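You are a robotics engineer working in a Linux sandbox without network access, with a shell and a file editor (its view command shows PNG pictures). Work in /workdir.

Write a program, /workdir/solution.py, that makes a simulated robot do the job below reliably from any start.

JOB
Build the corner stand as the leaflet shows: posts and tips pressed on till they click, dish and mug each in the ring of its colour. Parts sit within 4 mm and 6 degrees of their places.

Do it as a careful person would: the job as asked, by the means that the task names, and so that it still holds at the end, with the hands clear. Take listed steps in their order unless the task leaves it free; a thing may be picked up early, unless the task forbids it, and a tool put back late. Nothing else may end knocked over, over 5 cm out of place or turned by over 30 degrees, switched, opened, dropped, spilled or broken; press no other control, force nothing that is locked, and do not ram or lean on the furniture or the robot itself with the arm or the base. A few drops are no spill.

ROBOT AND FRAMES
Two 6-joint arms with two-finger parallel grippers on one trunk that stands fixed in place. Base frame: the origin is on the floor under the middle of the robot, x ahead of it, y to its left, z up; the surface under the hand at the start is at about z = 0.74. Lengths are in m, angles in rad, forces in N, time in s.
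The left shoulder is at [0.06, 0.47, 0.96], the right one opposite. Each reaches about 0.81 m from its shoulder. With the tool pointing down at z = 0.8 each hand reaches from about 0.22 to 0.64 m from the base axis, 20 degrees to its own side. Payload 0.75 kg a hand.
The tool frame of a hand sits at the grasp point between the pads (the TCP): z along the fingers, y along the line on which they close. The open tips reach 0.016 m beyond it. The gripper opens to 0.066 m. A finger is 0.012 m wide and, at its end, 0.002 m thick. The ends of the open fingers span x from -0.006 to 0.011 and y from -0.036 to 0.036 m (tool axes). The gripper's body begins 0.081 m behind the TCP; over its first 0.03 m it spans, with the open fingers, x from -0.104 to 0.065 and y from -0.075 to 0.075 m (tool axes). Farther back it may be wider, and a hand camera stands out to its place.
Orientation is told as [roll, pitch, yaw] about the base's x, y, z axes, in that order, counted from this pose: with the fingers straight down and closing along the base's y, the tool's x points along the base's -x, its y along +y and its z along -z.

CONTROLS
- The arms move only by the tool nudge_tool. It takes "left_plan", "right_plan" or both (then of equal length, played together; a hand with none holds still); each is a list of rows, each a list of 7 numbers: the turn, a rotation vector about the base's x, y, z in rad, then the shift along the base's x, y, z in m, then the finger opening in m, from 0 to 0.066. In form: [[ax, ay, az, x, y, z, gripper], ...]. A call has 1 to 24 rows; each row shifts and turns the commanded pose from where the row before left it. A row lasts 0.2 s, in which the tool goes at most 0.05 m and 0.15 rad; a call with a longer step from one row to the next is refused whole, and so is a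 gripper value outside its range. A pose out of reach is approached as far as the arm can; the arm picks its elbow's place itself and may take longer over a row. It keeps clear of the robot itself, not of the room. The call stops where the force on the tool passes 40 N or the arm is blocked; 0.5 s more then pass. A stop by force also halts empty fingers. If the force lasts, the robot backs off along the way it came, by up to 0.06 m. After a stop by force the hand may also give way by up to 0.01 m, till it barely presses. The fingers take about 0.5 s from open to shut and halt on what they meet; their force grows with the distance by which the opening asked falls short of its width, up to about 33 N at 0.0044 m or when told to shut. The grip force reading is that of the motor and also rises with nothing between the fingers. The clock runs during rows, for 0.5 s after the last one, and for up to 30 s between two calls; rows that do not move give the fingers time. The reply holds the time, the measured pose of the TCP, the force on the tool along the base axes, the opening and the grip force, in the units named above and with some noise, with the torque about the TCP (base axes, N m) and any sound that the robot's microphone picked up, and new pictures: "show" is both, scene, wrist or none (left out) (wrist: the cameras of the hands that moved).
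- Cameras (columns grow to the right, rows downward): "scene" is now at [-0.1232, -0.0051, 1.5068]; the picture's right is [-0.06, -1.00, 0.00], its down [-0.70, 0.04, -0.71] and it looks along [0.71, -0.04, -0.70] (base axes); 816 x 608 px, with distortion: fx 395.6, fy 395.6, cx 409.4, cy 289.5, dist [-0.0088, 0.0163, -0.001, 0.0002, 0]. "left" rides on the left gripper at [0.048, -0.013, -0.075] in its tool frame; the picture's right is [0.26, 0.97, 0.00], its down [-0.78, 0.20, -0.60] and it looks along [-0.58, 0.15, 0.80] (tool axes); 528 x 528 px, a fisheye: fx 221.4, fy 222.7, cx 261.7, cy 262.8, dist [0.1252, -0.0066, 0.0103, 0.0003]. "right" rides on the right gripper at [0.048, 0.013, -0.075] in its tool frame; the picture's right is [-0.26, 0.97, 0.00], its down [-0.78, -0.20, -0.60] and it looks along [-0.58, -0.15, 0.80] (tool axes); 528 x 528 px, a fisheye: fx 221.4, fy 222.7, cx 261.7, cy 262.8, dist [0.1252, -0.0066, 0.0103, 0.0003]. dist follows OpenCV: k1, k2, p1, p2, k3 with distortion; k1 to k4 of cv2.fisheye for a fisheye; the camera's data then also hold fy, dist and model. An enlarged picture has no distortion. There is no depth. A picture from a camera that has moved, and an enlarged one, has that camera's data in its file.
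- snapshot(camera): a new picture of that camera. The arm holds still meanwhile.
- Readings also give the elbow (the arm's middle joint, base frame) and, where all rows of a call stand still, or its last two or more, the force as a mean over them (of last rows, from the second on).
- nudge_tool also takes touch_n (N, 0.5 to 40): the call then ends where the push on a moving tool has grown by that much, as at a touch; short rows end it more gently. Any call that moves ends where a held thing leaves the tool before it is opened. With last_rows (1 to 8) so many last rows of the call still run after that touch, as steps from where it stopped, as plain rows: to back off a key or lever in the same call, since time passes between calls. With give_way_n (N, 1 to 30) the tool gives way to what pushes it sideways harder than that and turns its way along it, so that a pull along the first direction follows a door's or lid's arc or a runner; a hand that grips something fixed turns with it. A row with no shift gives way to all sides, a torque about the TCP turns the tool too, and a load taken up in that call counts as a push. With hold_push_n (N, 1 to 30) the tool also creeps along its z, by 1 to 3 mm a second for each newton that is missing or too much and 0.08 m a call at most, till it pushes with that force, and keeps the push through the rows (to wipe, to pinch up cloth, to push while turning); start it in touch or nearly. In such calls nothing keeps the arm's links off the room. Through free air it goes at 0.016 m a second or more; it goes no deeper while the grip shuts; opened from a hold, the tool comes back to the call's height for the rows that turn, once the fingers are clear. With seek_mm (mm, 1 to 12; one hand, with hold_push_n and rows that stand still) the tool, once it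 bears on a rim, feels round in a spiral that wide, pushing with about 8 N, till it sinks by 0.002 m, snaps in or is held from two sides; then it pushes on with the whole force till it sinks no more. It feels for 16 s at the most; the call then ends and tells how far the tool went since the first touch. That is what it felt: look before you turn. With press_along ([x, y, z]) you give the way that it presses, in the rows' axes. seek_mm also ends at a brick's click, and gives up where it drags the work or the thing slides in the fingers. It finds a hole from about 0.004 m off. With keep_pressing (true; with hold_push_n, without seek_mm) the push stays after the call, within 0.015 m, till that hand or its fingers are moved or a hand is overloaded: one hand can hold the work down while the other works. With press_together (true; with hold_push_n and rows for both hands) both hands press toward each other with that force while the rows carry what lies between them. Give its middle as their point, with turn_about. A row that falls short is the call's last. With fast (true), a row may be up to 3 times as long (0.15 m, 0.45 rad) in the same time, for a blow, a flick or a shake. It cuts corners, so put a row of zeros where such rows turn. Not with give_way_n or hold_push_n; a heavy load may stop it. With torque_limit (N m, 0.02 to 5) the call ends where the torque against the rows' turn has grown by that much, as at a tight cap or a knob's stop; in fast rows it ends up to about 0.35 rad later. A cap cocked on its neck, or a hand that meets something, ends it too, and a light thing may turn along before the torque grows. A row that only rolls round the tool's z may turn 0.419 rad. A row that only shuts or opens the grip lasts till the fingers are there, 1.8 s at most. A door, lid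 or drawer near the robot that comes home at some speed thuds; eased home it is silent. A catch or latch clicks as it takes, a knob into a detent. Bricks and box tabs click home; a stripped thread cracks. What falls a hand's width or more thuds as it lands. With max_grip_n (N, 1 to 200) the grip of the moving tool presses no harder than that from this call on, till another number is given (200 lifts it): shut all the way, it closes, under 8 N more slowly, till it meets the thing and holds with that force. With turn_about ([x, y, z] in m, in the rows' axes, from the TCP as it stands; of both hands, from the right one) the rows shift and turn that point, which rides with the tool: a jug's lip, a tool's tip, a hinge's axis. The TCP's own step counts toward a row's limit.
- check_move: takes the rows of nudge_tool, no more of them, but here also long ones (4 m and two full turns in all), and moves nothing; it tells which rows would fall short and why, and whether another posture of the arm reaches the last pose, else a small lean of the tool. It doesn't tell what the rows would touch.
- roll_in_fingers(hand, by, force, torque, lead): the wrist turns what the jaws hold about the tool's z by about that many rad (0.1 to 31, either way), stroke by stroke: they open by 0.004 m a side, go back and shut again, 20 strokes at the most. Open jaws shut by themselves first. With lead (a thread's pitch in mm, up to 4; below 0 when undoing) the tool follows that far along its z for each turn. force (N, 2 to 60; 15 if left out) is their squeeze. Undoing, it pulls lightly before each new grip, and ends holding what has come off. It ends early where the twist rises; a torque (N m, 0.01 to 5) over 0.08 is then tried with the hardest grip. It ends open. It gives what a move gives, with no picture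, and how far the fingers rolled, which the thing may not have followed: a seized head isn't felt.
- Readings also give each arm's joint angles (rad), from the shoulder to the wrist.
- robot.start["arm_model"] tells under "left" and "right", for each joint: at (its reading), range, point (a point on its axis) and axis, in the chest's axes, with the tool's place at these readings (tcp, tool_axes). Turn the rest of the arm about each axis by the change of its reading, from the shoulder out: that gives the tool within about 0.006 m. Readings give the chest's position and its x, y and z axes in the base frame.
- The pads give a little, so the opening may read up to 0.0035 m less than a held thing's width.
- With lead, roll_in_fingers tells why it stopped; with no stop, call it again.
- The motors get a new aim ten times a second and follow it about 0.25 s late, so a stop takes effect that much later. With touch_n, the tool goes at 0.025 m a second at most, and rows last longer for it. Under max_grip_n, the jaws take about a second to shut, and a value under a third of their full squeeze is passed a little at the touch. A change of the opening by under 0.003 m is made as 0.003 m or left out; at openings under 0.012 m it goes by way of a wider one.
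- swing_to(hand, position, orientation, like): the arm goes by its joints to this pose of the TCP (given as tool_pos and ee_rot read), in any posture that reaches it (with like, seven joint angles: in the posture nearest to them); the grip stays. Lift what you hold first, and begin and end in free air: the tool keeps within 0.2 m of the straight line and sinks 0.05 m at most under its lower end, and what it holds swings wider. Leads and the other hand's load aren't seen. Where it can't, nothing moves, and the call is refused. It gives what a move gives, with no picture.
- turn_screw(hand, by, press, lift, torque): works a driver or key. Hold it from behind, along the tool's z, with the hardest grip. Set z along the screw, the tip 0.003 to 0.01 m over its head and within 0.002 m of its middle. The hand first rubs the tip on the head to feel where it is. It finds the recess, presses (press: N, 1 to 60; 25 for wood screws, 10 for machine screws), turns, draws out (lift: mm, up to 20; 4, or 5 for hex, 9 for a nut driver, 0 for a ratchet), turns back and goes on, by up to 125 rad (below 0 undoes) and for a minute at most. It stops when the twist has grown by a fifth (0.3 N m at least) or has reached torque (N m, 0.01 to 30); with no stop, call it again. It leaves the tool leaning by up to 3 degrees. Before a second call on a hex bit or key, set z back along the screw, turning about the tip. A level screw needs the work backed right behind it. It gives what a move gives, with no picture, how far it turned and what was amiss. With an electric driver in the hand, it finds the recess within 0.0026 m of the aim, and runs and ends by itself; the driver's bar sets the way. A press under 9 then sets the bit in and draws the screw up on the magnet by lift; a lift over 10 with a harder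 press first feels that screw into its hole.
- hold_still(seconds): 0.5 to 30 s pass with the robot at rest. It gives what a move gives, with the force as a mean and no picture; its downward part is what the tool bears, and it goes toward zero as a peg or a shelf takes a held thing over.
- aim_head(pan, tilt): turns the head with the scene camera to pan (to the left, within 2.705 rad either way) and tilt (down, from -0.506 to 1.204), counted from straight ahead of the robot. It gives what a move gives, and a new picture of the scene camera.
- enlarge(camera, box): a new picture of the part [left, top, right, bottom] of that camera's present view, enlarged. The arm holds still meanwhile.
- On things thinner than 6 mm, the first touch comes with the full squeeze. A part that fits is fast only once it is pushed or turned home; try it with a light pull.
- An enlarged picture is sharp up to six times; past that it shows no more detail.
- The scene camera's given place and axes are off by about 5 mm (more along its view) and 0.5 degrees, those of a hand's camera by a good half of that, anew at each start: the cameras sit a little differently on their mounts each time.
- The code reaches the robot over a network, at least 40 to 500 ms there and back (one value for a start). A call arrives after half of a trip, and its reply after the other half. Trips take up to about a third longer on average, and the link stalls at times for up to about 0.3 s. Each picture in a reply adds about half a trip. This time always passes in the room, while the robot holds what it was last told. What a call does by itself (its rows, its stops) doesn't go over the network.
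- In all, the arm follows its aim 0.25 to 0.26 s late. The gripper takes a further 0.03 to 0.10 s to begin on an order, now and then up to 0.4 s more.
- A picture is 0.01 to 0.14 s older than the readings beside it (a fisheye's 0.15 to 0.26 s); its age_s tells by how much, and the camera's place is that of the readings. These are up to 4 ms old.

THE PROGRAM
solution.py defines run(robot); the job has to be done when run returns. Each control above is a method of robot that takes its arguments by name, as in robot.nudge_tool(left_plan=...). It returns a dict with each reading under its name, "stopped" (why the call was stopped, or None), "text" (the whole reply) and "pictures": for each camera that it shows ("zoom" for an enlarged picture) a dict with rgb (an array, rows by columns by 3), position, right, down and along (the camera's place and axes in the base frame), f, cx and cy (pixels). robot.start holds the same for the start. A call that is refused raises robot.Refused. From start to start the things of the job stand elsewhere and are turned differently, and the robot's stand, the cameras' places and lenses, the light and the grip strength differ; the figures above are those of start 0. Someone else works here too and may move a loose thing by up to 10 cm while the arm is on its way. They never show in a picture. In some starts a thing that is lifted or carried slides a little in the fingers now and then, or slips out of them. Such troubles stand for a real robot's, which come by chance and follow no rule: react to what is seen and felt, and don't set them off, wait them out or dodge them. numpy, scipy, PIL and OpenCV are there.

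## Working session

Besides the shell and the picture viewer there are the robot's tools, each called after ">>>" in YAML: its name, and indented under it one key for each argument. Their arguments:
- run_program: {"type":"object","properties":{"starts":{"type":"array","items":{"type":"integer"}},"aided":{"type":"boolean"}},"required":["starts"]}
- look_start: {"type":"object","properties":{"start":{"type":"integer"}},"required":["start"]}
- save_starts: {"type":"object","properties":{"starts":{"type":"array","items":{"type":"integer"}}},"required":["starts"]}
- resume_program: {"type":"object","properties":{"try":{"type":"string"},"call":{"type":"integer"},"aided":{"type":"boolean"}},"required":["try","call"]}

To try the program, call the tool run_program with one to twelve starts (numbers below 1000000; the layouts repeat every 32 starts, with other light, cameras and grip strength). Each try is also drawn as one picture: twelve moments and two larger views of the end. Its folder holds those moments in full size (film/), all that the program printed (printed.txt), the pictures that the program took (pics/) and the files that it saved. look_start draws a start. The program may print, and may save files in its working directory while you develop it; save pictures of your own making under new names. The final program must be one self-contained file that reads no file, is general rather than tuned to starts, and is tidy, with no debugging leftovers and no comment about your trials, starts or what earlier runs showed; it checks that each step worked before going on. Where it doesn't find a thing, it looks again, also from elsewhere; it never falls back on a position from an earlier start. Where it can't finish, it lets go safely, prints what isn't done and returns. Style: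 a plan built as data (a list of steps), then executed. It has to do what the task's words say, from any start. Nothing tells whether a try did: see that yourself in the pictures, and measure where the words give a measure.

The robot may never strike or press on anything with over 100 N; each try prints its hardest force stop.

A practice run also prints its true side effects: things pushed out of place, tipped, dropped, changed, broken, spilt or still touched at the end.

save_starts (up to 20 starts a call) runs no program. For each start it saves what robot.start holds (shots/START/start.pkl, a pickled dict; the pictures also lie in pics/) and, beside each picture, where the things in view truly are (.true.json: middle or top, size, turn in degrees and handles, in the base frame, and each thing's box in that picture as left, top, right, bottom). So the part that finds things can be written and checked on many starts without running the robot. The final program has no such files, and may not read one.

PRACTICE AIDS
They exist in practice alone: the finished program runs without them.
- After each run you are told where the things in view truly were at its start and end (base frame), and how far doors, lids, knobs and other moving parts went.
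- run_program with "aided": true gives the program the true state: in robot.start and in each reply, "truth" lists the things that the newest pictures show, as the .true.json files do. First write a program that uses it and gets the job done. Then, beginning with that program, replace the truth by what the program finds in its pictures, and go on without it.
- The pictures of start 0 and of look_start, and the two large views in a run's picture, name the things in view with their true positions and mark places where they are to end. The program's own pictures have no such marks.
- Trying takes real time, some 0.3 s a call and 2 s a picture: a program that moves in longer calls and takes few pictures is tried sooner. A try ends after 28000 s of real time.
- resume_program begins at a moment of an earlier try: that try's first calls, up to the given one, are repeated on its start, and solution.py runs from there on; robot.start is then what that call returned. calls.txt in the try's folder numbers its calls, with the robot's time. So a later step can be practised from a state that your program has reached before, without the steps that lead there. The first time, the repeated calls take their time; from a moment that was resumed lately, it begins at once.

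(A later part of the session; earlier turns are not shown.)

```bash
cd /workdir && cat src/d_vision.py src/e_arm.py
```

```text
# ----------------------------------------------------------------------------
# Pictures, and fitting the models' edges to them
# ----------------------------------------------------------------------------

def camera_pose(picture):
    u, _, v = np.linalg.svd(np.array([picture["right"], picture["down"], picture["along"]], float).T)
    return pose(picture["position"], u @ v)


def features(rgb):
    """Brightness, orange against blue and green, on the scale of LOOKS."""
    red, green, blue = np.moveaxis(rgb.astype(np.float32), -1, 0)
    total = red + green + blue + 30
    return np.stack([0.12 * np.log(total / 3), (red - blue) / total,
                     (green - (red + blue) / 2) / total], -1).astype(np.float32)


def sample(image, pixels):
    flat = np.asarray(pixels, np.float32).reshape(-1, 2)
    grid = np.resize(flat, (len(flat) // 1024 + 1, 1024, 2))
    values = cv2.remap(image, grid, None, cv2.INTER_LINEAR, borderMode=cv2.BORDER_REPLICATE)
    return values.reshape(-1, *image.shape[2:])[:len(flat)].reshape(*np.shape(pixels)[:-1], *image.shape[2:])


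class View:
    """A picture taken by a camera that sits at `mount` on `rig` (anything with a pose)."""

    def __init__(self, picture, rig, mount=np.eye(4)):
        self.rig, self.mount = rig, mount
        self.focal = np.array([picture["f"], picture.get("fy", picture["f"])], float)
        self.middle = np.array([picture["cx"], picture["cy"]], float)
        self.model, self.dist = picture.get("model"), picture.get("dist")
        self.rgb = picture["rgb"]
        self.size = np.array(self.rgb.shape[1::-1])
        self.features = features(self.rgb)

    @property
    def pose(self):
        return self.rig.pose @ self.mount

    @property
    def eye(self):
        return self.pose[:3, 3]

    def project(self, points):
        p = apply(inv(self.pose), points)
        off_axis = np.hypot(p[..., :1], p[..., 1:2])
        if self.model == "fisheye":
            angle = np.arctan2(off_axis, p[..., 2:])
            xy = unit(p[..., :2]) * angle * np.polyval([*self.dist[::-1], 1], angle ** 2)
        else:
            xy = p[..., :2] / np.maximum(p[..., 2:], 1e-4)
            if self.model:
                k1, k2, p1, p2, k3 = self.dist
                r2 = np.minimum((xy ** 2).sum(-1, keepdims=True), 4.0)
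                xy = xy * (np.polyval([k3, k2, k1, 1], r2) + 2 * xy @ [[p2], [p1]]) + r2 * [p2, p1]
        return xy * self.focal + self.middle

    def rays(self, pixels):
        pixels = np.asarray(pixels, float)
        xy = ((pixels - self.middle) / self.focal).reshape(-1, 2)
        if self.model == "fisheye":
            angles = np.linspace(0, 1.7, 600)
            angle = np.interp(norm(xy, axis=1), angles * np.polyval([*self.dist[::-1], 1], angles ** 2), angles)
            local = np.c_[unit(xy) * np.sin(angle)[:, None], np.cos(angle)]
        else:
            if self.model:
                xy = cv2.undistortPoints(xy[:, None], np.eye(3), np.array(self.dist, float))[:, 0]
            local = unit(np.c_[xy, np.ones(len(xy))])
        return (local @ self.pose[:3, :3].T).reshape(*pixels.shape[:-1], 3)

    def on_level(self, pixels, z):
        rays = self.rays(pixels)
        return self.eye + rays * (z - self.eye[2]) / rays[..., 2:]

    def shows(self, pixels, border=4):
        inside = ((pixels > border) & (pixels < self.size - 1 - border)).all(-1)
        if self.model == "fisheye":
            inside &= norm(pixels - self.middle, axis=-1) < 275
        return inside

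    def scale_at(self, point):
        """About how many pixels a metre takes at that point."""
        return self.focal[0] / norm(point - self.eye)


class Edges:
    """The points of a thing's edges at which a view should show a change of colour."""

    def __init__(self, view, thing, things, spacing=5.0):
        self.view, self.thing = view, thing
        eye, scale = view.eye, view.scale_at(thing.centre)
        pieces = [piece for solid in thing.solids
                  for piece in solid.edges(apply(inv(thing.pose), eye), max(spacing / scale, 0.0006))]
        local, along = (np.vstack(part) for part in zip(*pieces))
        points, along = apply(thing.pose, local), along @ thing.pose[:3, :3].T
        shown = view.shows(view.project(points)) & ((points - eye) @ view.pose[:3, 2] > 0.005)
        local, points, along = local[shown], points[shown], along[shown]
        depth = norm(points - eye, axis=1)
        across = unit(np.cross(points - eye, along))
        steps = np.array([-2.5 / scale - 0.0003, -0.0003, 0.0003, 2.5 / scale + 0.0003])
        beside = points + steps[:, None, None] * across
        reach, material, owner = (a.reshape(4, -1) for a in cast(things, eye, unit(beside - eye).reshape(-1, 3)))
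        change = LOOK[material[2]] - LOOK[material[1]]
        front = np.argmin(reach[1:3], axis=0) + 1, np.arange(len(points))
        keep = ((owner[front] == things.index(thing)) & (abs(reach[front] - depth) < 0.004)
                & (material[0] == material[1]) & (material[2] == material[3]) & (norm(change, axis=1) > 0.05)
                & (material != MATERIAL["robot"]).all(0) & (material != MATERIAL["room"]).all(0))
        self.local, self.change = local[keep], change[keep]
        self.pixels = view.project(points[keep])
        tangent = unit(view.project(points[keep] + 1e-4 * along[keep]) - self.pixels)
        self.normals = tangent[:, ::-1] * [1, -1]
        side = view.project(points[keep] + 1e-4 * across[keep]) - self.pixels
        self.normals *= np.sign((side * self.normals).sum(1, keepdims=True))
        self.found = np.zeros(len(self.local), bool)
        self.targets = self.pixels

    def search(self, reach):
        """Looks up to `reach` pixels across each edge for the change of colour."""
        if not len(self.local):
            return
        offsets = np.arange(-reach - 4, reach + 4.1, 0.5)
        line = self.pixels[:, None] + offsets[:, None] * self.normals[:, None]
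        tangent = (self.normals[:, ::-1] * [1, -1])[:, None]
        strip = np.mean([sample(self.view.features, line + k * tangent) for k in (-1.5, 0, 1.5)], axis=0)
        slope = 2 * gaussian_filter1d(np.einsum("ijk,ik->ij", strip, unit(self.change)), 2.0, axis=1, order=1)
        peak = (slope >= np.roll(slope, 1, 1)) & (slope > np.roll(slope, -1, 1)) & (abs(offsets) <= reach)
        expected = norm(self.change, axis=1, keepdims=True) / 4
        merit = np.where(peak, np.minimum(slope / expected, 1.2) * np.exp(-(offsets / (1.3 * reach)) ** 2), 0)
        best, rows = merit.argmax(1).clip(1, len(offsets) - 2), np.arange(len(slope))
        before, top, after = (slope[rows, best + k] for k in (-1, 0, 1))
        offset = offsets[best] + 0.25 * (before - after) / np.minimum(before - 2 * top + after, -1e-9)
        self.found = (merit[rows, best] > 0) & (top > np.maximum(0.15 * expected[:, 0], 0.004))
        self.targets = self.pixels + np.where(self.found, offset, 0)[:, None] * self.normals

    def errors(self):
        return ((self.targets - self.view.project(apply(self.thing.pose, self.local))) * self.normals).sum(1)

    def support(self, tolerance=1.5):
        """How many of the points lie on an edge of the picture."""
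        return int((self.found & (abs(self.errors()) < tolerance)).sum())

    def slopes(self, free):
        """How the errors fall with a twist of each free body."""
        points = apply(self.thing.pose, self.local)
        here = self.view.project(points)
        pull = np.stack([((self.view.project(points + 1e-5 * axis) - here) * self.normals).sum(1)
                         for axis in np.eye(3)], -1) / 1e-5
        columns = []
        for body in free:
            sign = (body is self.thing or body is self.thing.holder) - (body is self.view.rig)
            columns.append(sign * np.c_[pull, np.cross(points - body.pose[:3, 3], pull)])
        return np.hstack(columns)


def best_shift(view, edges, radius):
    """The shift in pixels that lays the edges best on the picture, and its score (about 1 at best)."""
    pixels, normals, change = (np.vstack([getattr(e, name) for e in edges])
                               for name in ("pixels", "normals", "change"))
    if len(pixels) < 8:
        return np.zeros(2), 0.0
    some = slice(None, None, len(pixels) // 400 + 1)
    pixels, normals, change = pixels[some], normals[some], change[some]
    step = max(1.5, radius / 18)
    soft = cv2.GaussianBlur(view.features, (0, 0), step)
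    gradient = [cv2.Sobel(soft, cv2.CV_32F, *order) * (step * 2.5 / 8) for order in ((1, 0), (0, 1))]
    line = np.arange(-radius, radius + 0.1, step)
    shifts = np.array([s for s in itertools.product(line, line) if norm(s) <= radius])
    spots = pixels + shifts[:, None]
    weight = change / (change ** 2).sum(1, keepdims=True)
    rise = sum(np.einsum("ijk,jk->ij", sample(g, spots), weight * normals[:, [k]]) for k, g in enumerate(gradient))
    score = np.clip(2 * rise, -0.5, 1).mean(1) * (1 - 0.15 * (norm(shifts, axis=1) / radius) ** 2)
    return shifts[score.argmax()], score.max()


def spread(shift, tilt, height=None, yaw=None):
    """The covariance of a twist."""
    return np.diag(np.array([shift, shift, shift if height is None else height,
                             tilt, tilt, tilt if yaw is None else yaw]) ** 2)


def move_body(body, twist, things):
    """Twists a body, and with it what it holds."""
    before = body.pose
    body.pose = twisted(before, twist)
    for thing in things:
        if thing.holder is body:
            thing.pose = body.pose @ inv(before) @ thing.pose


def fit(views, things, subjects, priors, reaches=(10, 6, 4, 3), gone=None):
    """Moves the bodies in `priors` (body: covariance) till the subjects' edges lie on the pictures.

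    `gone` tells how far some bodies already are from their priors. Returns the edges and the covariance.
    """
    free = list(priors)
    firmness = block_diag(*[inv(priors[body]) for body in free])
    moved = np.concatenate([(gone or {}).get(body, np.zeros(6)) for body in free])
    for reach in reaches:
        edges = [Edges(view, thing, things) for view in views for thing in subjects]
        edges = [e for e in edges if len(e.local)]
        for e in edges:
            e.search(reach)
        slopes = [e.slopes(free) for e in edges]
        for width in (0.6 * reach, 0.35 * reach, 0.25 * reach):
            normal, pull = firmness.copy(), -firmness @ moved
            for e, slope in zip(edges, slopes):
                noise = np.hypot(1.0, 0.00025 * e.view.scale_at(e.thing.centre))
                errors = e.errors()
                weight = e.found / (1 + (errors / width) ** 2) ** 2 / noise ** 2
                normal += slope.T @ (weight[:, None] * slope)
                pull += slope.T @ (weight * errors)
            step = np.linalg.solve(normal, pull)
            moved = moved + step
            for body, twist in zip(free, step.reshape(-1, 6)):
                move_body(body, twist, things)
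    covariance = inv(normal)
    return edges, {body: covariance[6 * k:6 * k + 6, 6 * k:6 * k + 6] for k, body in enumerate(free)}


# ----------------------------------------------------------------------------
# The arms
# ----------------------------------------------------------------------------

OPEN = 0.066
SLACK = np.array([1.4, 11.0, 5.0, 2.2, 2.8, 1.8]) * 1e-3  # half of each joint's friction band, rad
ROW_SHIFT, ROW_TURN, MAX_ROWS = 0.04, 0.12, 24


class Trouble(Exception):
    """A step did not go as planned."""


def hand_axes(heading, lean, roll=0.0):
    """The tool's axes with the fingers leaning from straight down toward a heading."""
    return turn(heading * UP) @ turn((0, -lean, 0)) @ FINGERS_DOWN @ turn(roll * UP)


class Arm:
    """One arm. Its `pose` is where the tool truly is: the readings, corrected by what the cameras saw."""

    def __init__(self, robot, name):
        self.robot, self.name = robot, name
        self.side = 1 if name == "left" else -1
        model, chest = robot.start["arm_model"][name], np.array(robot.start["chest position"])
        self.zero, self.limits, self.points, self.axes = (
            np.delete(np.array(model[key], float), 2, 0) for key in ("at", "range", "point", "axis"))
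        self.points += chest
        u, _, v = np.linalg.svd(np.array(model["tool_axes"], float).T)
        self.zero_pose = pose(model["tcp"] + chest, u @ v)
        self.shoulder = self.points[1]
        self.wrist = apply(inv(self.zero_pose), self.points[4])
        self.span = norm(self.points[2] - self.points[1]) + norm(self.points[4] - self.points[2])
        self.mount = inv(self.zero_pose) @ camera_pose(robot.start["pictures"][name])
        # Errors of the readings: in the joints, in the tool's frame, and one that wanders as the arm moves.
        self.error = np.zeros(18)
        self.wander = spread(0.0012, 0.007)
        self.covariance = block_diag(np.diag(np.array([0.025, 0.01, 0.015, 0.06, 0.03, 0.03]) ** 2),
                                     spread(0.003, 0.012), self.wander)
        self.slack, self.opening, self.joints = np.zeros(6), OPEN, self.zero
        self.hand = Thing("hand", np.eye(4), hand_solids(self.side, OPEN))
        self.links = Thing("links", np.eye(4), self.hand.solids)
        self.held = None
        self.read(robot.start)

    @property
    def pose(self):
        return self.hand.pose

    def chain(self, joints):
        """The tool's pose by the readings alone, and each joint's point and axis."""
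        carried, points, axes = np.eye(4), [], []
        for point, axis, angle in zip(self.points, self.axes, joints - self.zero):
            points.append(apply(carried, point))
            axes.append(carried[:3, :3] @ axis)
            spin = turn(unit(axis) * angle)
            carried = carried @ pose(point - spin @ point, spin)
        return carried @ self.zero_pose, np.array(points), np.array(axes)

    def jacobian(self, joints):
        tool, points, axes = self.chain(joints)
        return np.vstack([np.cross(axes, tool[:3, 3] - points).T, axes.T])

    def read_pose(self, joints):
        return self.chain(joints)[0]

    def true_pose(self, joints):
        in_joints, in_tool, wandering = self.error.reshape(3, 6)
        return twisted(self.read_pose(joints + in_joints) @ twisted(np.eye(4), in_tool), wandering)

    def solve(self, goal, joints, forward):
        for _ in range(40):
            miss = twist_between(forward(joints), goal)
            if abs(miss).max() < 1e-5:
                break
            jacobian = self.jacobian(joints)
            step = np.linalg.solve(jacobian.T @ jacobian + 1e-5 * np.eye(6), jacobian.T @ miss)
            joints = joints + step * min(1, 0.3 / abs(step).max())
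        return joints

    def stretch(self, frame):
        """How far the wrist is from the shoulder with the tool at that pose."""
        return norm(apply(frame, self.wrist) - self.shoulder)

    def heading(self, point):
        return np.arctan2(point[1] - self.shoulder[1], point[0] - self.shoulder[0])

    def read(self, reply):
        self.reply = reply
        reading = pose(self.reading("tool_pos"),
                       Rotation.from_euler("xyz", self.reading("ee_rot")).as_matrix() @ FINGERS_DOWN)
        joints = self.solve(reading, np.delete(self.reading("joint angles"), 2), self.read_pose)
        kept = np.exp(-norm(joints - self.joints) / 1.0)
        fade = np.r_[np.ones(12), np.full(6, kept)]
        self.error = fade * self.error
        self.covariance = np.outer(fade, fade) * self.covariance
        self.covariance[12:, 12:] += (1 - kept ** 2) * self.wander
        self.joints, self.gap = joints, float(self.reading("finger_gap"))
        before, self.hand.pose = self.pose, self.true_pose(joints)
        if self.held:
            self.held.pose = self.pose @ inv(before) @ self.held.pose
        self.hand.reshape(hand_solids(self.side, self.gap))
        self.links.reshape(link_solids(self.chain(joints + self.error[:6])[1]))

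    def reading(self, name):
        return np.array(self.reply[f"{self.name}_{name}"], float)

    def error_slopes(self):
        axes = self.pose[:3, :3]
        return np.hstack([self.jacobian(self.joints + self.error[:6]), block_diag(axes, axes), np.eye(6)])

    def doubt(self):
        """The covariance of the tool's true pose."""
        slopes = self.error_slopes()
        return slopes @ self.covariance @ slopes.T + spread(0.0002, 0.001)

    def learn(self, doubt_after):
        """Takes over a pose of the hand that was found in a picture."""
        slopes, doubt = self.error_slopes(), self.doubt()
        gain = self.covariance @ slopes.T @ inv(doubt)
        for _ in range(3):
            self.error = self.error + gain @ twist_between(self.true_pose(self.joints), self.pose)
        self.error[12:] += twist_between(self.true_pose(self.joints), self.pose)
        self.covariance = self.covariance - gain @ (doubt - doubt_after) @ gain.T

    def send(self, rows, **options):
        """Plays rows of (shift, turn) with the opening that is set."""
        plan = [[*map(float, row[3:]), *map(float, row[:3]), float(self.opening)] for row in rows]
        for first in range(0, len(plan), MAX_ROWS):
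            self.read(self.robot.nudge_tool(**{f"{self.name}_plan": plan[first:first + MAX_ROWS]}, **options))
            if self.reply["stopped"]:
                break
        return self.reply

    def rows_through(self, path, row_shift=ROW_SHIFT):
        """Rows that lead through a list of joint angles, with each joint's friction band taken up."""
        rows, joints = [], self.joints
        aim = self.read_pose(joints + self.slack * SLACK)
        for target in path:
            step = target - joints
            self.slack = np.where(abs(step) > 2e-4, np.sign(step), self.slack)
            goal = self.read_pose(target + self.slack * SLACK)
            twist = twist_between(aim, goal)
            count = int(max(norm(twist[:3]) / row_shift, norm(twist[3:]) / ROW_TURN)) + 1
            rows += [twist / count] * count
            joints, aim = target, goal
        return rows

    def move(self, *goals, row_shift=ROW_SHIFT, **options):
        """Takes the tool along straight lines through some true poses."""
        path, start, joints = [], self.pose, self.joints
        for goal in goals:
            twist = twist_between(start, goal)
            count = int(max(norm(twist[:3]) / row_shift, norm(twist[3:]) / ROW_TURN) / 0.8) + 1
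            for share in np.arange(1, count + 1) / count:
                joints = self.solve(twisted(start, share * twist), joints, self.true_pose)
                path.append(joints)
            start = goal
        rows = self.rows_through(path, row_shift)
        rows[-1:] = [rows[-1] * share for share in (0.6, 0.3, 0.1)]
        return self.send(rows, **options)

    def settle(self, goal, point=np.zeros(3), across=0.0005, height=0.0015, angle=0.012, tries=6):
        """Brings a point of the tool to where it would be at the goal; tells whether it got there."""
        tolerance = np.array([across, across, height, angle, angle, angle])
        for attempt in range(tries + 1):
            miss = twist_between(self.pose @ pose(point), goal @ pose(point))
            arrived = norm(miss[:2]) < across and (abs(miss) < tolerance).all()
            if arrived or attempt == tries:
                return arrived
            jacobian = self.jacobian(self.joints + self.error[:6])
            jacobian[:3] += np.cross(jacobian[3:].T, self.pose[:3, :3] @ point).T
            step = self.least_step(jacobian / tolerance[:, None], miss / tolerance)
            row, = self.rows_through([self.joints + step], 1.0)[:1]
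            self.send([row * share for share in (0.5, 0.35, 0.15, 0.0)])

    def least_step(self, jacobian, miss):
        """The joints' step for a small miss; a joint turns back through its friction band only if it must."""
        best = None
        for still in itertools.product((False, True), repeat=6):
            if all(still):
                continue
            moving = ~np.array(still)
            step = np.zeros(6)
            step[moving] = np.linalg.lstsq(jacobian[:, moving], miss, rcond=None)[0]
            scatter = moving * (0.0003 + 0.15 * abs(step) + 0.2 * SLACK * abs(np.sign(step) - self.slack))
            cost = norm(jacobian @ step - miss) ** 2 + norm(jacobian * scatter) ** 2
            if best is None or cost < best[0]:
                best = cost, step
        return best[1]

    def grip(self, opening, **options):
        self.opening = opening
        return self.send([np.zeros(6)], **options)
```

```bash
cd /workdir && cat dev/shapes_dev.py dev/core.py dev/exp.py solution.py
```

```text
G0=dict(R=0.14,slab=0.020,bev=0.0005,inset=0.0003,pa=0.014,pb=0.1225,pegr=0.005,pegh=0.012,pegc=0.0016,
  postr=0.009,fer=0.012,wood=0.086,pinr=0.0045,pinc=0.0015,
  sR=0.14,sin=0.0001,s0=0.008,sf=0.012,st=0.024,wall=0.003,ringh=0.006,bx=0.063,bi=0.031,bo=0.034,gx=0.062,gi=0.0265,go=0.0295,
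  t0=0.009,tz1=0.010,t2=0.010,tz2=0.016,t3=0.0075,
  dr=0.028,di=0.025,df=0.004,mr=0.024,mi=0.0215,mf=0.005)
def sector(radius, inset=0.0, n=12):
    a=np.linspace(0,np.pi/2,n+1); pts=np.vstack([[0,0],radius*np.c_[np.cos(a),np.sin(a)]])
    if inset:
        d=unit(np.roll(pts,-1,0)-pts); nrm=np.c_[-d[:,1],d[:,0]]; m=np.roll(nrm,1,0)
        pts=pts+inset*(nrm+m)/(1+(nrm*m).sum(1))[:,None]
    return pts
def sides(outline,z,trim=0.006):
    p=level(outline,z); o=p[0]; a,b=p[1],p[-1]; arc=p[1:].copy()
    arc[0]+=trim*unit(arc[1]-arc[0]); arc[-1]+=trim*unit(arc[-2]-arc[-1])
    return [np.array([o+trim*unit(a-o),a-trim*unit(a-o)]),arc,np.array([b-trim*unit(b-o),o+trim*unit(b-o)])]
def make_shapes(G):
    g=type('g',(),G)
    pegs=[(g.pa,g.pa),(g.pb,g.pa),(g.pa,g.pb)]
    def peg(c,z,r,h,ch,m): return Lathe([(r,z,m),(r,z+h-ch,m),(r-ch,z+h,m),(0,z+h,m)],c)
    n=G.get('n',12)
    o=sector(g.R,g.inset,n); oi=sector(g.R,g.bev,n)
    S={}
    S['base']=[Block(np.vstack([level(o,g.bev),level(o,g.slab-g.bev)]),'marble',sides(o,g.slab-g.bev)+sides(o,g.bev))]+[peg(c,g.slab,g.pegr,g.pegh,g.pegc,'steel') for c in pegs]
    S['post']=[Lathe([(0,0,'ferrule'),(g.postr,0,'ferrule'),(g.postr,g.fer,'ferrule'),(g.postr,g.wood,'bamboo'),(g.pinr,g.wood,'bamboo'),(g.pinr,0.094-g.pinc,'steel'),(g.pinr-g.pinc,0.094,'steel'),(0,0.094,'steel')])]
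    o=sector(g.sR,g.sin,n); oi=sector(g.sR,g.wall,n)
    for name,col,c,ri,ro,sr,top in (('soap shelf','blue',g.bx,g.bi,g.bo,0.005,0.029),('mug shelf','green',g.gx,g.gi,g.go,0.004,0.026)):
        S[name]=[Block(np.vstack([level(o,g.s0),level(o,g.st)]),'white',sides(o,g.s0)+sides(o,g.st),Block(np.vstack([level(oi,g.sf),level(oi,g.st+0.05)]),'white')),
                 Lathe([(ro,g.sf,col),(ro,g.sf+g.ringh,col),(ri,g.sf+g.ringh,col),(ri,g.sf,col)],(c,c))]
        S[name]+=[Lathe([(0,0,'white'),(0.01,0,'white'),(0.01,g.sf+0.003,'white'),(sr,g.sf+0.003,'white'),(sr,top,'white'),(0,top,'white')],p) for p in pegs]
    S['tip']=[Lathe([(r,z,'bamboo') for r,z in [(0,0),(g.t0,0),(g.t0,g.tz1),(g.t2,g.tz2),(g.t3,0.022),(0,0.022)]])]
    S['dish']=[Lathe([(r,z,'blue') for r,z in [(0,0),(g.dr,0),(g.dr,0.024),(g.di,0.024),(g.di,g.df),(0,g.df)]])]
    S['mug']=[Lathe([(r,z,'green') for r,z in [(0,0),(g.mr,0),(g.mr,0.075),(g.mi,0.075),(g.mi,g.mf),(0,g.mf)]])]
    rr=np.array([[sx*(0.17-0.012)+0.012*np.cos(a+k*np.pi/2),sy*(0.095-0.012)+0.012*np.sin(a+k*np.pi/2)] for k,(sx,sy) in enumerate(((1,1),(-1,1),(-1,-1),(1,-1))) for a in (0,np.pi/4,np.pi/2)])
    lines=lambda z:[level(rr[[k,(k+1)%12]],z) for k in (2,5,8,11)]
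    S['tray']=[Block(np.vstack([level(rr,0),level(rr,0.011)]),'tray',lines(0.001)+lines(0.010),Block(np.vstack([level(rr*[0.975,0.955],0.005),level(rr*[0.975,0.955],0.06)]),'tray'))]
    S['table']=[box((0.24,1.0),(-0.8,0.9),(-0.03,0),'table')]
    return S
def hand_solids(side, gap):
    fingers=[Block([(x,s*(gap/2+y),z) for xs,ys,z in (((-0.006,0.007),(-0.001,0.003),0.017),((-0.03,0.03),(0.006,0.028),-0.05),((-0.03,0.03),(0.007,0.029),-0.08)) for x in xs for y in ys],'robot') for s in (-1,1)]
    return fingers+[box((-0.02,0.02),(-0.076,0.076),(-0.108,-0.079),'robot'),box((-0.035,0.033),(-0.03,0.03),(-0.21,-0.09),'robot'),
        box((-0.115,-0.035),(-0.024,0.024),(-0.147,-0.098),'robot')]
G0.update(slab=0.018,inset=0.0,pa=0.014,pb=0.1235,pegh=0.0125,fer=0.011,wood=0.087,pinr=0.0042,pinc=0.001,sin=-0.0008,s0=0.0088,sf=0.0116,st=0.0234,bx=0.0637,gx=0.0637,bi=0.0302,bo=0.0336,gi=0.0261,go=0.0295,t0=0.0092,tz1=0.0085,t2=0.0102,tz2=0.015,t3=0.0076,dr=0.0272)
SHAPES=make_shapes(G0)
def link_solids(points):
    cube=np.array(list(itertools.product((-1,1),repeat=3)))
    return [Block(np.vstack([a+r*cube,b+r*cube]),'robot') for a,b,r in ((points[1],points[2],0.035),(points[2],points[4],0.032))]
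import glob,pickle,json,os,sys
sys.path.insert(0,'/workdir/dev')
for _f in ['src/a_geom.py','src/b_solids.py','dev/shapes_dev.py','src/d_vision.py','src/e_arm.py']:
    exec(compile(open('/workdir/'+_f).read(),_f,'exec'))
from devlib import load, Rec
from mont import mont
np.set_printoptions(precision=4, suppress=True, linewidth=170)
class Rig:
    def __init__(s,p): s.pose=p
def truth_things(ts):
    out=[Thing('table',flat_pose(0,0,0.74))]
    for t in ts:
        n=t['name']; c=np.array(t['centre']); z=c[2]-t['size'][2]/2; yaw=np.radians(t['yaw']-90)
        k={'marble stand base':'base','bamboo post':'post','post tip':'tip','round soap dish':'dish','tooth mug':'mug','black shelf tray':'tray','black post tray':'tray'}.get(n,n)
        if k not in SHAPES: continue
        if t['tilt']==0: z=t['foot_top_z'][0]
        P=flat_pose(c[0],c[1],z,yaw)
        if k in('base','soap shelf','mug shelf'): P=P@pose((-0.07,-0.07,0))
        out.append(Thing(k,P))
    return out
def draw(view,edges,scale=1):
    im=cv2.resize(view.rgb,None,fx=scale,fy=scale,interpolation=cv2.INTER_CUBIC) if scale!=1 else view.rgb.copy()
    for e in edges:
        if e.view is not view or not len(e.local): continue
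        px=view.project(apply(e.thing.pose,e.local)); ok=e.found&(abs(e.errors())<1.5)
        for p,o in zip(px,ok):
            q=((p+0.5)*scale-0.5)*16
            cv2.circle(im,(int(q[0]),int(q[1])),18,(0,255,255) if o else (255,0,0),-1,cv2.LINE_AA,4)
    return im
def lock_rig(view,things,subjects,radius):
    E=[Edges(view,t,things) for t in subjects]
    sh,sc=best_shift(view,E,radius); px=np.vstack([e.pixels for e in E]).mean(0)
    R=swing(view.rays(px+sh),view.rays(px)); tw=np.r_[0,0,0,turn_vector(R)]
    tw[:3]=(R-np.eye(3))@(view.rig.pose[:3,3]-view.eye)
    move_body(view.rig,tw,things); return tw,sc
def calibrate(groups, keys, rounds=6, G=None):
    """groups: list of (views, things, subjects, priors)"""
    from scipy.spatial import cKDTree
    G=dict(G or G0)
    def setshapes(G):
        S=make_shapes(G)
        for _,things,_,_ in groups:
            for t in things:
                if t.kind in S: t.reshape(S[t.kind])
        return S
    for rd in range(rounds):
        setshapes(G); reach=[8,6,4,3,3,3,3,3,3,3][rd]
        H=np.eye(len(keys))/0.003**2; g=np.zeros(len(keys)); tot=[0,0,0]
        SS=[make_shapes({**G,k:G[k]+2e-5}) for k in keys]
        for views,things,subjects,priors in groups:
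            E,_=fit(views,things,subjects,priors,(reach,reach)); free=list(priors)
            Js=[];Jg=[];w=[];er=[]
            for e in E:
                eye=apply(inv(e.thing.pose),e.view.eye); sp=max(5/e.view.scale_at(e.thing.centre),0.0006)
                base=e.view.project(apply(e.thing.pose,e.local)); cols=[]
                for S in SS:
                    P=np.vstack([p for s in S[e.thing.kind] for p,_ in s.edges(eye,sp)])
                    d,i=cKDTree(P).query(e.local); c=((e.view.project(apply(e.thing.pose,P[i]))-base)*e.normals).sum(1)/2e-5
                    cols.append(np.where(d<1e-4,c,0))
                Jg.append(np.array(cols).T); Js.append(e.slopes(free)); r=e.errors(); er.append(r); w.append(e.found/(1+(r/(0.4*reach))**2)**2)
                tot[0]+=len(r); tot[1]+=e.support(); tot[2]+=(np.minimum(abs(r),1.5)*e.found).sum()
            Js,Jg,w,er=np.vstack(Js),np.vstack(Jg),np.concatenate(w),np.concatenate(er)
            A=Js.T@(w[:,None]*Js)+block_diag(*[inv(priors[b]) for b in free]); B=Js.T@(w[:,None]*Jg); Ai=inv(A)
            H+=Jg.T@(w[:,None]*Jg)-B.T@Ai@B; g+=Jg.T@(w*er)-B.T@Ai@(Js.T@(w*er))
        st=np.linalg.solve(H,g)
        for k,s in zip(keys,st): G[k]+=s
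        print(rd,tot[0],tot[1],'mean err %.3f'%(tot[2]/tot[0]))
    setshapes(G)
    print(' '.join('%s=%.2f(%.2f)'%(k,G[k]*1e3,s*1e3) for k,s in zip(keys,np.sqrt(np.diag(inv(H))))))
    return G
from core import *
class X:
    def __init__(s,robot):
        s.robot=robot=Rec(robot); s.arms={h:Arm(robot,h) for h in('left','right')}; s.k=0
    def begin(s):
        for a in s.arms.values(): s.park(a)
        r=s.robot.snapshot(camera='scene'); s.parts=truth_things(r['truth'])
        s.head=Rig(camera_pose(r['pictures']['scene'])); s.head0=s.head.pose.copy()
        v=View(r['pictures']['scene'],s.head); sub=[t for t in s.parts if t.kind not in('table','tray')]
        lock_rig(v,s.things,sub,12); fit([v],s.things,sub,{s.head:spread(0.005,0.01)},(5,4,3)); s.scene=v
    @property
    def things(s): return s.parts+[x for a in s.arms.values() for x in (a.hand,a.links)]
    def all(s,k): return [t for t in s.parts if t.kind==k]
    def park(s,a):
        p=[0.3,0.42*a.side,1.05]; a.move(pose(p,hand_axes(a.heading(p),0)))
    def box(s,v,pts,minw=88):
        u=v.project(np.array(pts)); lo,hi=u.min(0),u.max(0); asp=v.size/v.size[0]
        w=min(max(((hi-lo)/asp).max()*1.15+10,minw),v.size[0]); c=np.clip((lo+hi)/2,w*asp/2,v.size-w*asp/2)
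        return [int(x) for x in (*(c-w*asp/2),*(c+w*asp/2))]
    def hview(s,a,pts=None):
        if pts is None: r=s.robot.snapshot(camera=a.name); return View(r['pictures'][a.name],a.hand,a.mount)
        v=View(s.robot.start['pictures'][a.name],a.hand,a.mount)
        r=s.robot.enlarge(camera=a.name,box=s.box(v,pts)); return View(r['pictures']['zoom'],a.hand,a.mount)
    def sview(s,pts):
        r=s.robot.enlarge(camera='scene',box=s.box(s.scene,pts,136)); return View(r['pictures']['zoom'],s.head)
    def save(s,views,E,tag):
        for v in views:
            s.k+=1; cv2.imwrite(f'dbg{s.k:03d}_{tag}.jpg',draw(v,E)[...,::-1])
    def locate(s,a,radius=30,tag='loc'):
        v=s.hview(a); near=[t for t in s.parts if t.kind not in('table','tray') and norm(t.centre-v.eye)<0.33 and not t.holder]
        before=a.pose; D=a.doubt(); lock_rig(v,s.things,near,radius)
        E,C=fit([v],s.things,near,{a.hand:D},(10,8,6,4,3),{a.hand:twist_between(before,a.pose)}); a.learn(C[a.hand]+spread(0.001,0.005)*0.3)
        print(tag,'%.2f'%(sum(e.support() for e in E)/sum(len(e.local) for e in E)),mm(twist_between(before,a.pose))); s.save([v],E,tag)
    def truth(s,r,name,near):
        ts=[t for t in r.get('truth',[]) if t['name']==name]
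        t=min(ts,key=lambda t:norm(np.array(t['centre'])-near)) if ts else None
        return t and (t['centre'],t['tilt'])
def mm(t): return (np.array(t)*[1e3,1e3,1e3,57.3,57.3,57.3][:len(t)]).round(1)
def say(tag,a):
    r=a.reply; extra=[l for l in r['text'].split('\n') if not l.startswith(('left_','right_','time','chest','head','left joints','right joints'))]
    print(tag,'t',r['time'],'F',a.reading('ft_force'),'T',a.reading('torque'),'gap',a.gap,a.reading('gripper_force'),'|',r['stopped'],extra)
import sys; sys.path.insert(0,'/workdir/dev')
from exp import *
def run(robot):
    x=X(robot); x.begin(); a=x.arms['right']; base,=x.all('base')
    posts=sorted(x.all('post'),key=lambda t:norm(t.place-a.shoulder))
    for post,peg,lean in zip(posts,[(G0['pa'],G0['pa']),(G0['pa'],G0['pb']),(G0['pb'],G0['pa'])],(0.62,0.4,0.25)):
        grasp=lambda up=0: pose(post.place+(0.068+up)*UP,hand_axes(a.heading(post.place),lean))
        a.opening=0.04; a.move(shifted(a.pose,[0,0,max(0,0.95-a.pose[2,3])]),grasp(0.13),grasp(0.06)); a.send([np.zeros(6)]); x.locate(a)
        a.move(grasp(0.03)); a.send([np.zeros(6)]); x.locate(a,10)
        a.move(grasp(0.003),row_shift=0.015); n=x.robot.n; ok=a.settle(grasp(),across=0.001); print('settle',ok,x.robot.n-n,mm(twist_between(a.pose,grasp())))
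        a.grip(0); say('grip',a); post.holder=a.hand; a.held=post
        a.move(shifted(a.pose,0.02*UP),row_shift=0.008); say('lift',a); a.move(shifted(a.pose,0.10*UP))
        def goal(up):
            seat=apply(base.pose,[*peg,G0['slab']]); inh=inv(a.pose)@post.pose
            R=hand_axes(a.heading(seat),lean); R=swing(R@inh[:3,2],UP)@R
            return pose(seat+up*UP-R@inh[:3,3],R),inh[:3,3],seat
        a.move(goal(0.14)[0],goal(0.035)[0]); a.send([np.zeros(6)]); x.locate(a,15)
        for up in (0.026,0.016,0.016):
            seat=goal(0)[2]; pts=[seat+[dx,dy,0] for dx in(-0.02,0.02) for dy in(-0.02,0.02)]+[apply(post.pose,[0,0,0.06])]
            views=[x.hview(a,pts),x.sview(pts)]; b=(a.pose,post.pose,base.pose)
            E,C=fit(views,x.things,[post,base],{a.hand:a.doubt(),post:spread(0.003,0.05),base:spread(0.001,1e-4,1e-4,0.003)},(14,10,7,5,3)); a.learn(C[a.hand]); x.save(views,E,'place')
            print('fit',[(e.thing.kind,e.support(),len(e.local)) for e in E],'hand',mm(twist_between(b[0],a.pose)),'post',mm(twist_between(b[1],post.pose)),'base',mm(twist_between(b[2],base.pose)[:3]))
            g,pt,seat=goal(up); print('   off',mm(post.place-seat),'lean %.1f'%np.degrees(lean_of(post.pose)),'inhand',mm(inv(a.pose)[:3,:3]@(apply(post.pose,[0,0,0.068])-a.pose[:3,3])))
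            n=x.robot.n; ok=a.settle(g,pt); print('   settle',ok,x.robot.n-n,mm(post.place-seat),mm(twist_between(a.pose,g)))
        for F in (4,8,12,16,22,30):
            a.send([np.zeros(6)]*8,hold_push_n=F,press_along=[0,0,-1]); say(f'push {F}',a); print('     ',mm(post.place-seat),'lean %.1f'%np.degrees(lean_of(post.pose)))
            if 'click' in a.reply['text']: break
        x.save([x.sview(pts)],[],'pressed')
        a.grip(0.04); say('open',a); post.holder=a.held=None; post.pose=pose(seat)
        a.move(shifted(a.pose,0.1*UP)); r=x.robot.snapshot(camera='scene'); print('TRUTH',x.truth(r,'bamboo post',post.centre),post.centre)
```

```bash
cd /workdir && cut -c1-330 runs/010_start0/printed.txt | head -40; ls runs/010_start0 runs/010_start0/film; cat runs/010_start0/calls.txt | cut -c1-150 | head -60
```

```text
loc 0.83 [ 0.9 -1.3  1.3  0.8 -0.6 -1.4]
loc 0.85 [ 0.2 -0.8 -0.1 -0.  -0.   0. ]
settle True 1 [-0.3  0.   0.4 -0.4  0.2 -0.1]
grip t 16.2 F [0.1 0.  3.3] T [ 0.08 -0.15 -0.01] gap 0.0164 33.2 | None []
lift t 18.4 F [ 1.1 -1.  -2.8] T [ 0.03 -0.09 -0.05] gap 0.0164 32.8 | None []
loc 0.93 [-1.4  1.6 -1.6 -0.4 -0.5 -0.5]
fit [('post', 86, 125), ('base', 97, 108), ('post', 17, 36), ('base', 177, 207)] hand [-1.6 -1.2 -0.3 -0.   0.1 -0.1] post [-2.1 -1.9  0.8 -2.6  1.6 -0.2] base [-2.  -1.1 -0. ]
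   off [-2.3  0.9 25.9] lean 4.0 inhand [-3.8  1.5  0.1]
   settle False 6 [-1.8 -2.6 20.4] [-1.1 -1.4  5.6  3.5 -2.6  0.1]
fit [('post', 99, 126), ('base', 83, 98), ('post', 28, 38), ('base', 159, 203)] hand [-0.2 -0.3  0.   0.1 -0.1 -0. ] post [-0.4 -0.1 -0.1 -0.2  0.6 -0. ] base [-0.1  0.  -0. ]
   off [-2.  -2.8 20.3] lean 4.9 inhand [-4.3  1.3  0.6]
   settle False 6 [ 1.6  1.5 18.1] [-3.7 -3.8 -2.2  2.1 -1.8 -0.1]
fit [('post', 84, 118), ('base', 100, 109), ('post', 18, 27), ('base', 157, 207)] hand [-0.1 -0.3  0.2  0.1 -0.1  0. ] post [ 0.1  0.  -0.1  0.1  0.1  0. ] base [-0.  0. -0.]
   off [ 1.7  1.5 18. ] lean 2.7 inhand [-4.3  1.2  1. ]
   settle False 6 [ 0.6  0.2 18.1] [-2.8 -2.4 -2.2  1.9 -1.9 -0.2]
push 4 t 52.4 F [ 0.8 -0.1  1.5] T [-0.1   0.06  0.02] gap 0.0164 32.9 | None []
      [ 4.4  4.3 17.5] lean 0.9
push 8 t 54.6 F [-0.5 -1.4  8.3] T [-0.14  0.1   0.  ] gap 0.0164 32.8 | None []
      [ 7.4  8.  13.6] lean 0.5
push 12 t 56.8 F [-2.1 -1.9 12.2] T [-0.14  0.03  0.02] gap 0.0164 32.9 | None []
      [10.3 11.  12.9] lean 1.5
push 16 t 59.0 F [ 0.7  1.2 15. ] T [-0.05  0.12  0.03] gap 0.0164 32.7 | None []
      [13.6 14.7 11.7] lean 2.7
push 22 t 61.1 F [ 1.7  2.2 19.7] T [-0.05  0.    0.03] gap 0.0164 33.2 | None []
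      [17.3 20.6  8.2] lean 4.3
push 30 t 63.3 F [-1.4 -1.2 15.4] T [-0.29  0.11 -0.02] gap 0.0125 32.9 | None ['heard: snap']
      [ 13.6  16.2 -40.2] lean 2.6
open t 64.4 F [2.2 1.4 6.4] T [-0.11 -0.07  0.08] gap 0.0398 0.2 | None []
TRUTH ([0.484, 0.052, 0.807], 0) [0.485  0.0544 0.8049]
loc 0.72 [-0.4 -0.3 -0.3  0.4 -0.5  0. ]
loc 0.48 [ 0.2  0.1 -0.4 -0.3  0.1  0. ]
settle True 2 [ 0.7  0.5  1.2 -0.2 -0.1 -0.4]
grip t 79.6 F [0.8 1.5 1.1] T [-0.09  0.07  0.01] gap 0.0 26.2 | None []
lift t 81.7 F [ 1.2  0.3 -2.8] T [ 0.09 -0.1   0.01] gap 0.0 26.3 | None []
loc 0.82 [ 2.1  2.8 -0.9 -0.2 -0.3 -0.1]
fit [('post', 6, 128), ('base', 85, 101), ('post', 0, 70), ('base', 125, 142)] hand [-2.  -2.9 -1.5 -0.2  0.3 -0. ] post [-4.5 -1.5 -2.1 -0.3 -0.5 -0.1] base [-3.3 -3.3 -0. ]
   off [-0.2  5.3 28.6] lean 0.5 inhand [-0.8  3.5 -0.8]
   settle False 6 [ 1.   1.  28.6] [-0.2 -1.4 -2.6  0.3  0.7  0.4]
fit [('post', 9, 127), ('base', 94, 108), ('post', 0, 66), ('base', 132, 144)] hand [-0.2 -0.4 -0.1  0.1  0.  -0. ] post [-1.4  3.4  0.5 -0.  -0.8 -0.1] base [-0.1 -0.1 -0. ]
   off [-0.3  4.5 29.1] lean 1.5 inhand [-1.9  7.8 -0.9]
runs/010_start0:
calls.txt
dbg001_loc.jpg
dbg002_loc.jpg
dbg003_loc.jpg
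dbg004_place.jpg
dbg005_place.jpg
dbg006_place.jpg
dbg007_place.jpg
dbg008_place.jpg
dbg009_place.jpg
dbg010_pressed.jpg
dbg011_loc.jpg
dbg012_loc.jpg
dbg013_loc.jpg
dbg014_place.jpg
dbg015_place.jpg
dbg016_place.jpg
dbg017_place.jpg
dbg018_place.jpg
dbg019_place.jpg
dbg020_pressed.jpg
dbg021_loc.jpg
dbg022_loc.jpg
dbg023_loc.jpg
dbg024_place.jpg
dbg025_place.jpg
dbg026_place.jpg
dbg027_place.jpg
dbg028_place.jpg
dbg029_place.jpg
dbg030_pressed.jpg
film
film.png
log.pkl
pics
printed.txt
solution.py

runs/010_start0/film:
00_0s.png
01_11s.png
02_29s.png
03_46s.png
04_64s.png
05_77s.png
06_90s.png
07_107s.png
08_127s.png
09_145s.png
10_170s.png
11_189s.png
1 3.8 s nudge_tool
2 5.6 s nudge_tool
3 5.6 s snapshot
4 9.2 s nudge_tool
5 10.0 s nudge_tool
6 10.0 s snapshot
7 11.2 s nudge_tool
8 12.0 s nudge_tool
9 12.1 s snapshot
10 13.9 s nudge_tool
11 15.3 s nudge_tool
12 16.2 s nudge_tool
13 18.4 s nudge_tool
14 19.2 s nudge_tool
15 23.6 s nudge_tool
16 24.4 s nudge_tool
17 24.4 s snapshot
18 24.7 s enlarge
19 24.8 s enlarge
20 26.3 s nudge_tool
21 27.7 s nudge_tool
22 29.1 s nudge_tool
23 30.4 s nudge_tool
24 31.8 s nudge_tool
25 33.2 s nudge_tool
26 33.2 s enlarge
27 33.3 s enlarge
28 34.9 s nudge_tool
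29 36.2 s nudge_tool
30 37.6 s nudge_tool
31 39.0 s nudge_tool
32 40.4 s nudge_tool
33 41.8 s nudge_tool
34 41.8 s enlarge
35 41.9 s enlarge
36 43.4 s nudge_tool
37 44.8 s nudge_tool
38 46.2 s nudge_tool
39 47.5 s nudge_tool
40 48.9 s nudge_tool
41 50.3 s nudge_tool
42 52.4 s nudge_tool
43 54.6 s nudge_tool
44 56.8 s nudge_tool
45 59.0 s nudge_tool
46 61.1 s nudge_tool
47 63.3 s nudge_tool
48 63.4 s enlarge
49 64.4 s nudge_tool
50 66.2 s nudge_tool
51 66.2 s snapshot
52 70.8 s nudge_tool
53 71.6 s nudge_tool
54 71.7 s snapshot
55 73.2 s nudge_tool
56 74.0 s nudge_tool
57 74.1 s snapshot
58 75.9 s nudge_tool
59 77.2 s nudge_tool
60 78.6 s nudge_tool
```

View /workdir/runs/010_start0/film.png

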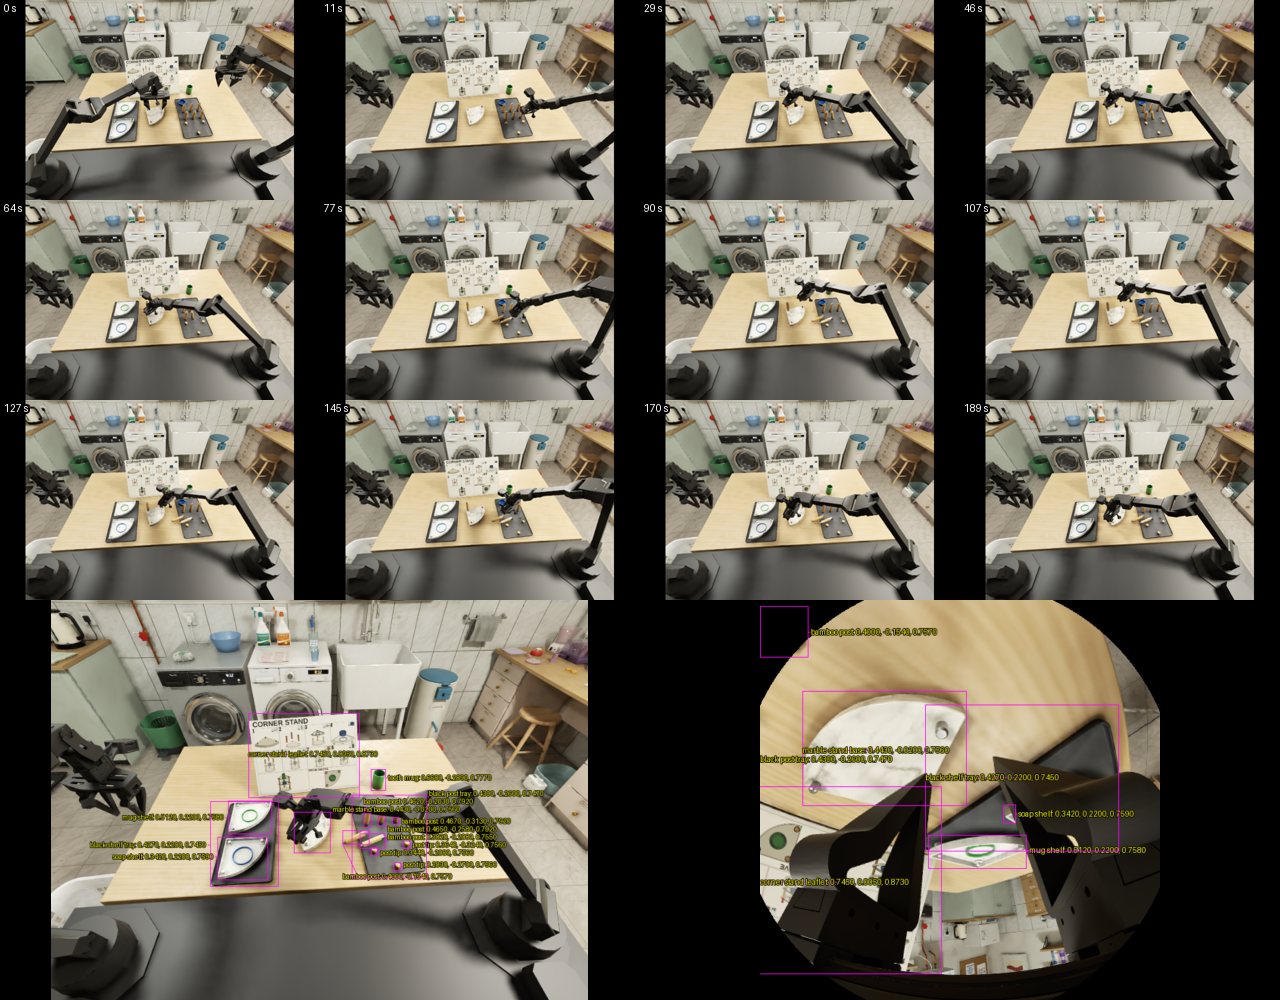

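```bash
cd /workdir && python3 -c "
import cv2,numpy as np,glob
fs=['runs/010_start0/'+f for f in ['dbg002_loc.jpg','dbg003_loc.jpg','dbg008_place.jpg','dbg009_place.jpg','dbg010_pressed.jpg','dbg011_loc.jpg','dbg012_loc.jpg','dbg013_loc.jpg']]
ims=[]
for f in fs:
    im=cv2.imread(f); s=450/max(im.shape[:2]); im=cv2.resize(im,None,fx=s,fy=s,interpolation=cv2.INTER_AREA); c=np.zeros((450,450,3),np.uint8); c[:im.shape[0],:im.shape[1]]=im; ims.append(c)
cv2.imwrite('pics/t.png',np.vstack([np.hstack(ims[:4]),np.hstack(ims[4:])]))
"; cat dev/mont.py; cat dev/devlib.py | sed -n 60,129p
```

```text
import sys,cv2,numpy as np
sys.path.insert(0,'/workdir/dev')
from devlib import load
def mont(ims,cols,size,out='/workdir/pics/t.png',labels=None):
    rows=(len(ims)+cols-1)//cols; W=np.zeros((rows*size[1],cols*size[0],3),np.uint8)
    for k,im in enumerate(ims):
        s=min(size[0]/im.shape[1],size[1]/im.shape[0]); im=cv2.resize(im,None,fx=s,fy=s,interpolation=cv2.INTER_AREA if s<1 else cv2.INTER_CUBIC)[:size[1],:size[0]]
        im=np.ascontiguousarray(im)
        if labels: cv2.putText(im,str(labels[k]),(4,16),0,0.5,(255,0,255),1,cv2.LINE_AA)
        W[(k//cols)*size[1]:(k//cols)*size[1]+im.shape[0],(k%cols)*size[0]:(k%cols)*size[0]+im.shape[1]]=im
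    cv2.imwrite(out,W[...,::-1])
if __name__=='__main__':
    L=load(sys.argv[1]+'/log.pkl'); cols=int(sys.argv[2]); sz=int(sys.argv[3]); ims=[];lab=[]
    for i in map(int,sys.argv[4:]):
        for k,v in L[i][2]['pictures'].items(): ims.append(v['rgb']); lab.append(f'{i} {k}')
    mont(ims,cols,(sz,sz),labels=lab)
        xy=(np.asarray(uv,float)-s.c)/s.f
        if s.model=='fisheye':
            td=np.hypot(xy[...,0],xy[...,1]); t=td.copy(); k=s.k
            for _ in range(20):
                t2=t*t; t=t-(t*(1+t2*(k[0]+t2*(k[1]+t2*(k[2]+t2*k[3]))))-td)/(1+t2*(3*k[0]+t2*(5*k[1]+t2*(7*k[2]+9*t2*k[3]))))
            X=np.concatenate([xy*(np.sin(t)/np.maximum(td,1e-9))[...,None],np.cos(t)[...,None]],-1)
        else:
            if s.model=='radial':
                k=s.k; u=xy.copy()
                for _ in range(8):
                    x,y=u[...,0],u[...,1]; r2=x*x+y*y; g=1+r2*(k[0]+r2*(k[1]+r2*k[4]))
                    u=u+xy-np.stack([x*g+2*k[2]*x*y+k[3]*(r2+2*x*x), y*g+k[2]*(r2+2*y*y)+2*k[3]*x*y],-1)
                xy=u
            X=np.concatenate([xy,np.ones_like(xy[...,:1])],-1); X/=np.linalg.norm(X,axis=-1,keepdims=True)
        return X@s.R
    def onz(s, uv, z):
        d=s.ray(uv); return s.p+d*((z-s.p[2])/d[...,2:])
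class Rec:
    """wraps the robot and logs calls + replies (pictures as png bytes)"""
    def __init__(s, robot, name='log.pkl'):
        s._r=robot; s.start=robot.start; s.Refused=robot.Refused; s._f=open(name,'wb'); s.n=0
        s._put('start',{},robot.start)
    def _put(s,name,kw,r):
        import cv2
        r=dict(r); r['pictures']={k:{**v,'rgb':cv2.imencode('.jpg',v['rgb'],[1,97])[1]} for k,v in r.get('pictures',{}).items()}
        pickle.dump((name,kw,r),s._f); s._f.flush()
    def __getattr__(s,name):
        def call(**kw):
            r=getattr(s._r,name)(**kw); s.n+=1; s._put(name,kw,r); return r
        return call
def load(path):
    import cv2
    out=[]
    with open(path,'rb') as f:
        while True:
            try: n,kw,r=pickle.load(f)
            except EOFError: break
            for v in r['pictures'].values(): v['rgb']=cv2.imdecode(v['rgb'],1)
            out.append((n,kw,r))
    return out
def corners(t):
    c=np.array(t['centre']); s=np.array(t['size'])/2
    g=np.array([[a,b,d] for a in(-1,1) for b in(-1,1) for d in(-1,1)])*s
    return c+g@rz(np.radians(t['yaw'])).T
def box_pnp(cam, things, shape):
    from scipy.optimize import least_squares
    ts=[t for t in things if 'box' in t and t['tilt']==0 and 'tray' not in t['name'] and min(t['box'][:2])>0 and t['box'][2]<shape[1]-1 and t['box'][3]<shape[0]-1]
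    if len(ts)<3: return None
    C=np.array([corners(t) for t in ts]); B=np.array([t['box'] for t in ts],float)
    def res(x):
        uv=cam.moved(x[:3],x[3:]).proj(C)
        return (np.concatenate([uv.min(1),uv.max(1)],1)-B).ravel()
    o=least_squares(res,np.zeros(6),loss='soft_l1',x_scale=0.01)
    return o.x, np.sqrt(np.mean(o.fun**2)), len(ts), o.fun.reshape(-1,4).mean(0)
class RawArm:
    def __init__(s, robot, hand):
        s.robot, s.h = robot, hand; s.r = robot.start; s.p, s.R = pose(s.r, hand); s.g = s.r[hand+'_finger_gap']; s.g=min(s.g,0.066)
        s.qc = ik(hand, s.p, s.R, joints(s.r, hand))
    def to(s, p, R, g=None, n=None, step=0.04, still=0, **kw):
        if g is not None: s.g = g
        d = np.array(p)-s.p; w = lg(R@s.R.T)
        n = n or max(1,int(np.ceil(max(np.linalg.norm(d)/step, np.linalg.norm(w)/0.13))))
        rows=[[*map(float,w/n),*map(float,d/n),float(s.g)]]*n+[[0,0,0,0,0,0,float(s.g)]]*still
        for i in range(0,len(rows),24):
            s.r = s.robot.nudge_tool(**{s.h+'_plan':rows[i:i+24]}, **kw)
        s.p, s.R = np.array(p,float), R; s.qc = ik(s.h, s.p, s.R, joints(s.r, s.h))
        return s.r
    def q(s):
        p,R = pose(s.r,s.h); return ik(s.h,p,R,joints(s.r,s.h))
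def az_to(hand,p): return np.arctan2(p[1]-0.47*SIDE[hand], p[0]-0.06)
```

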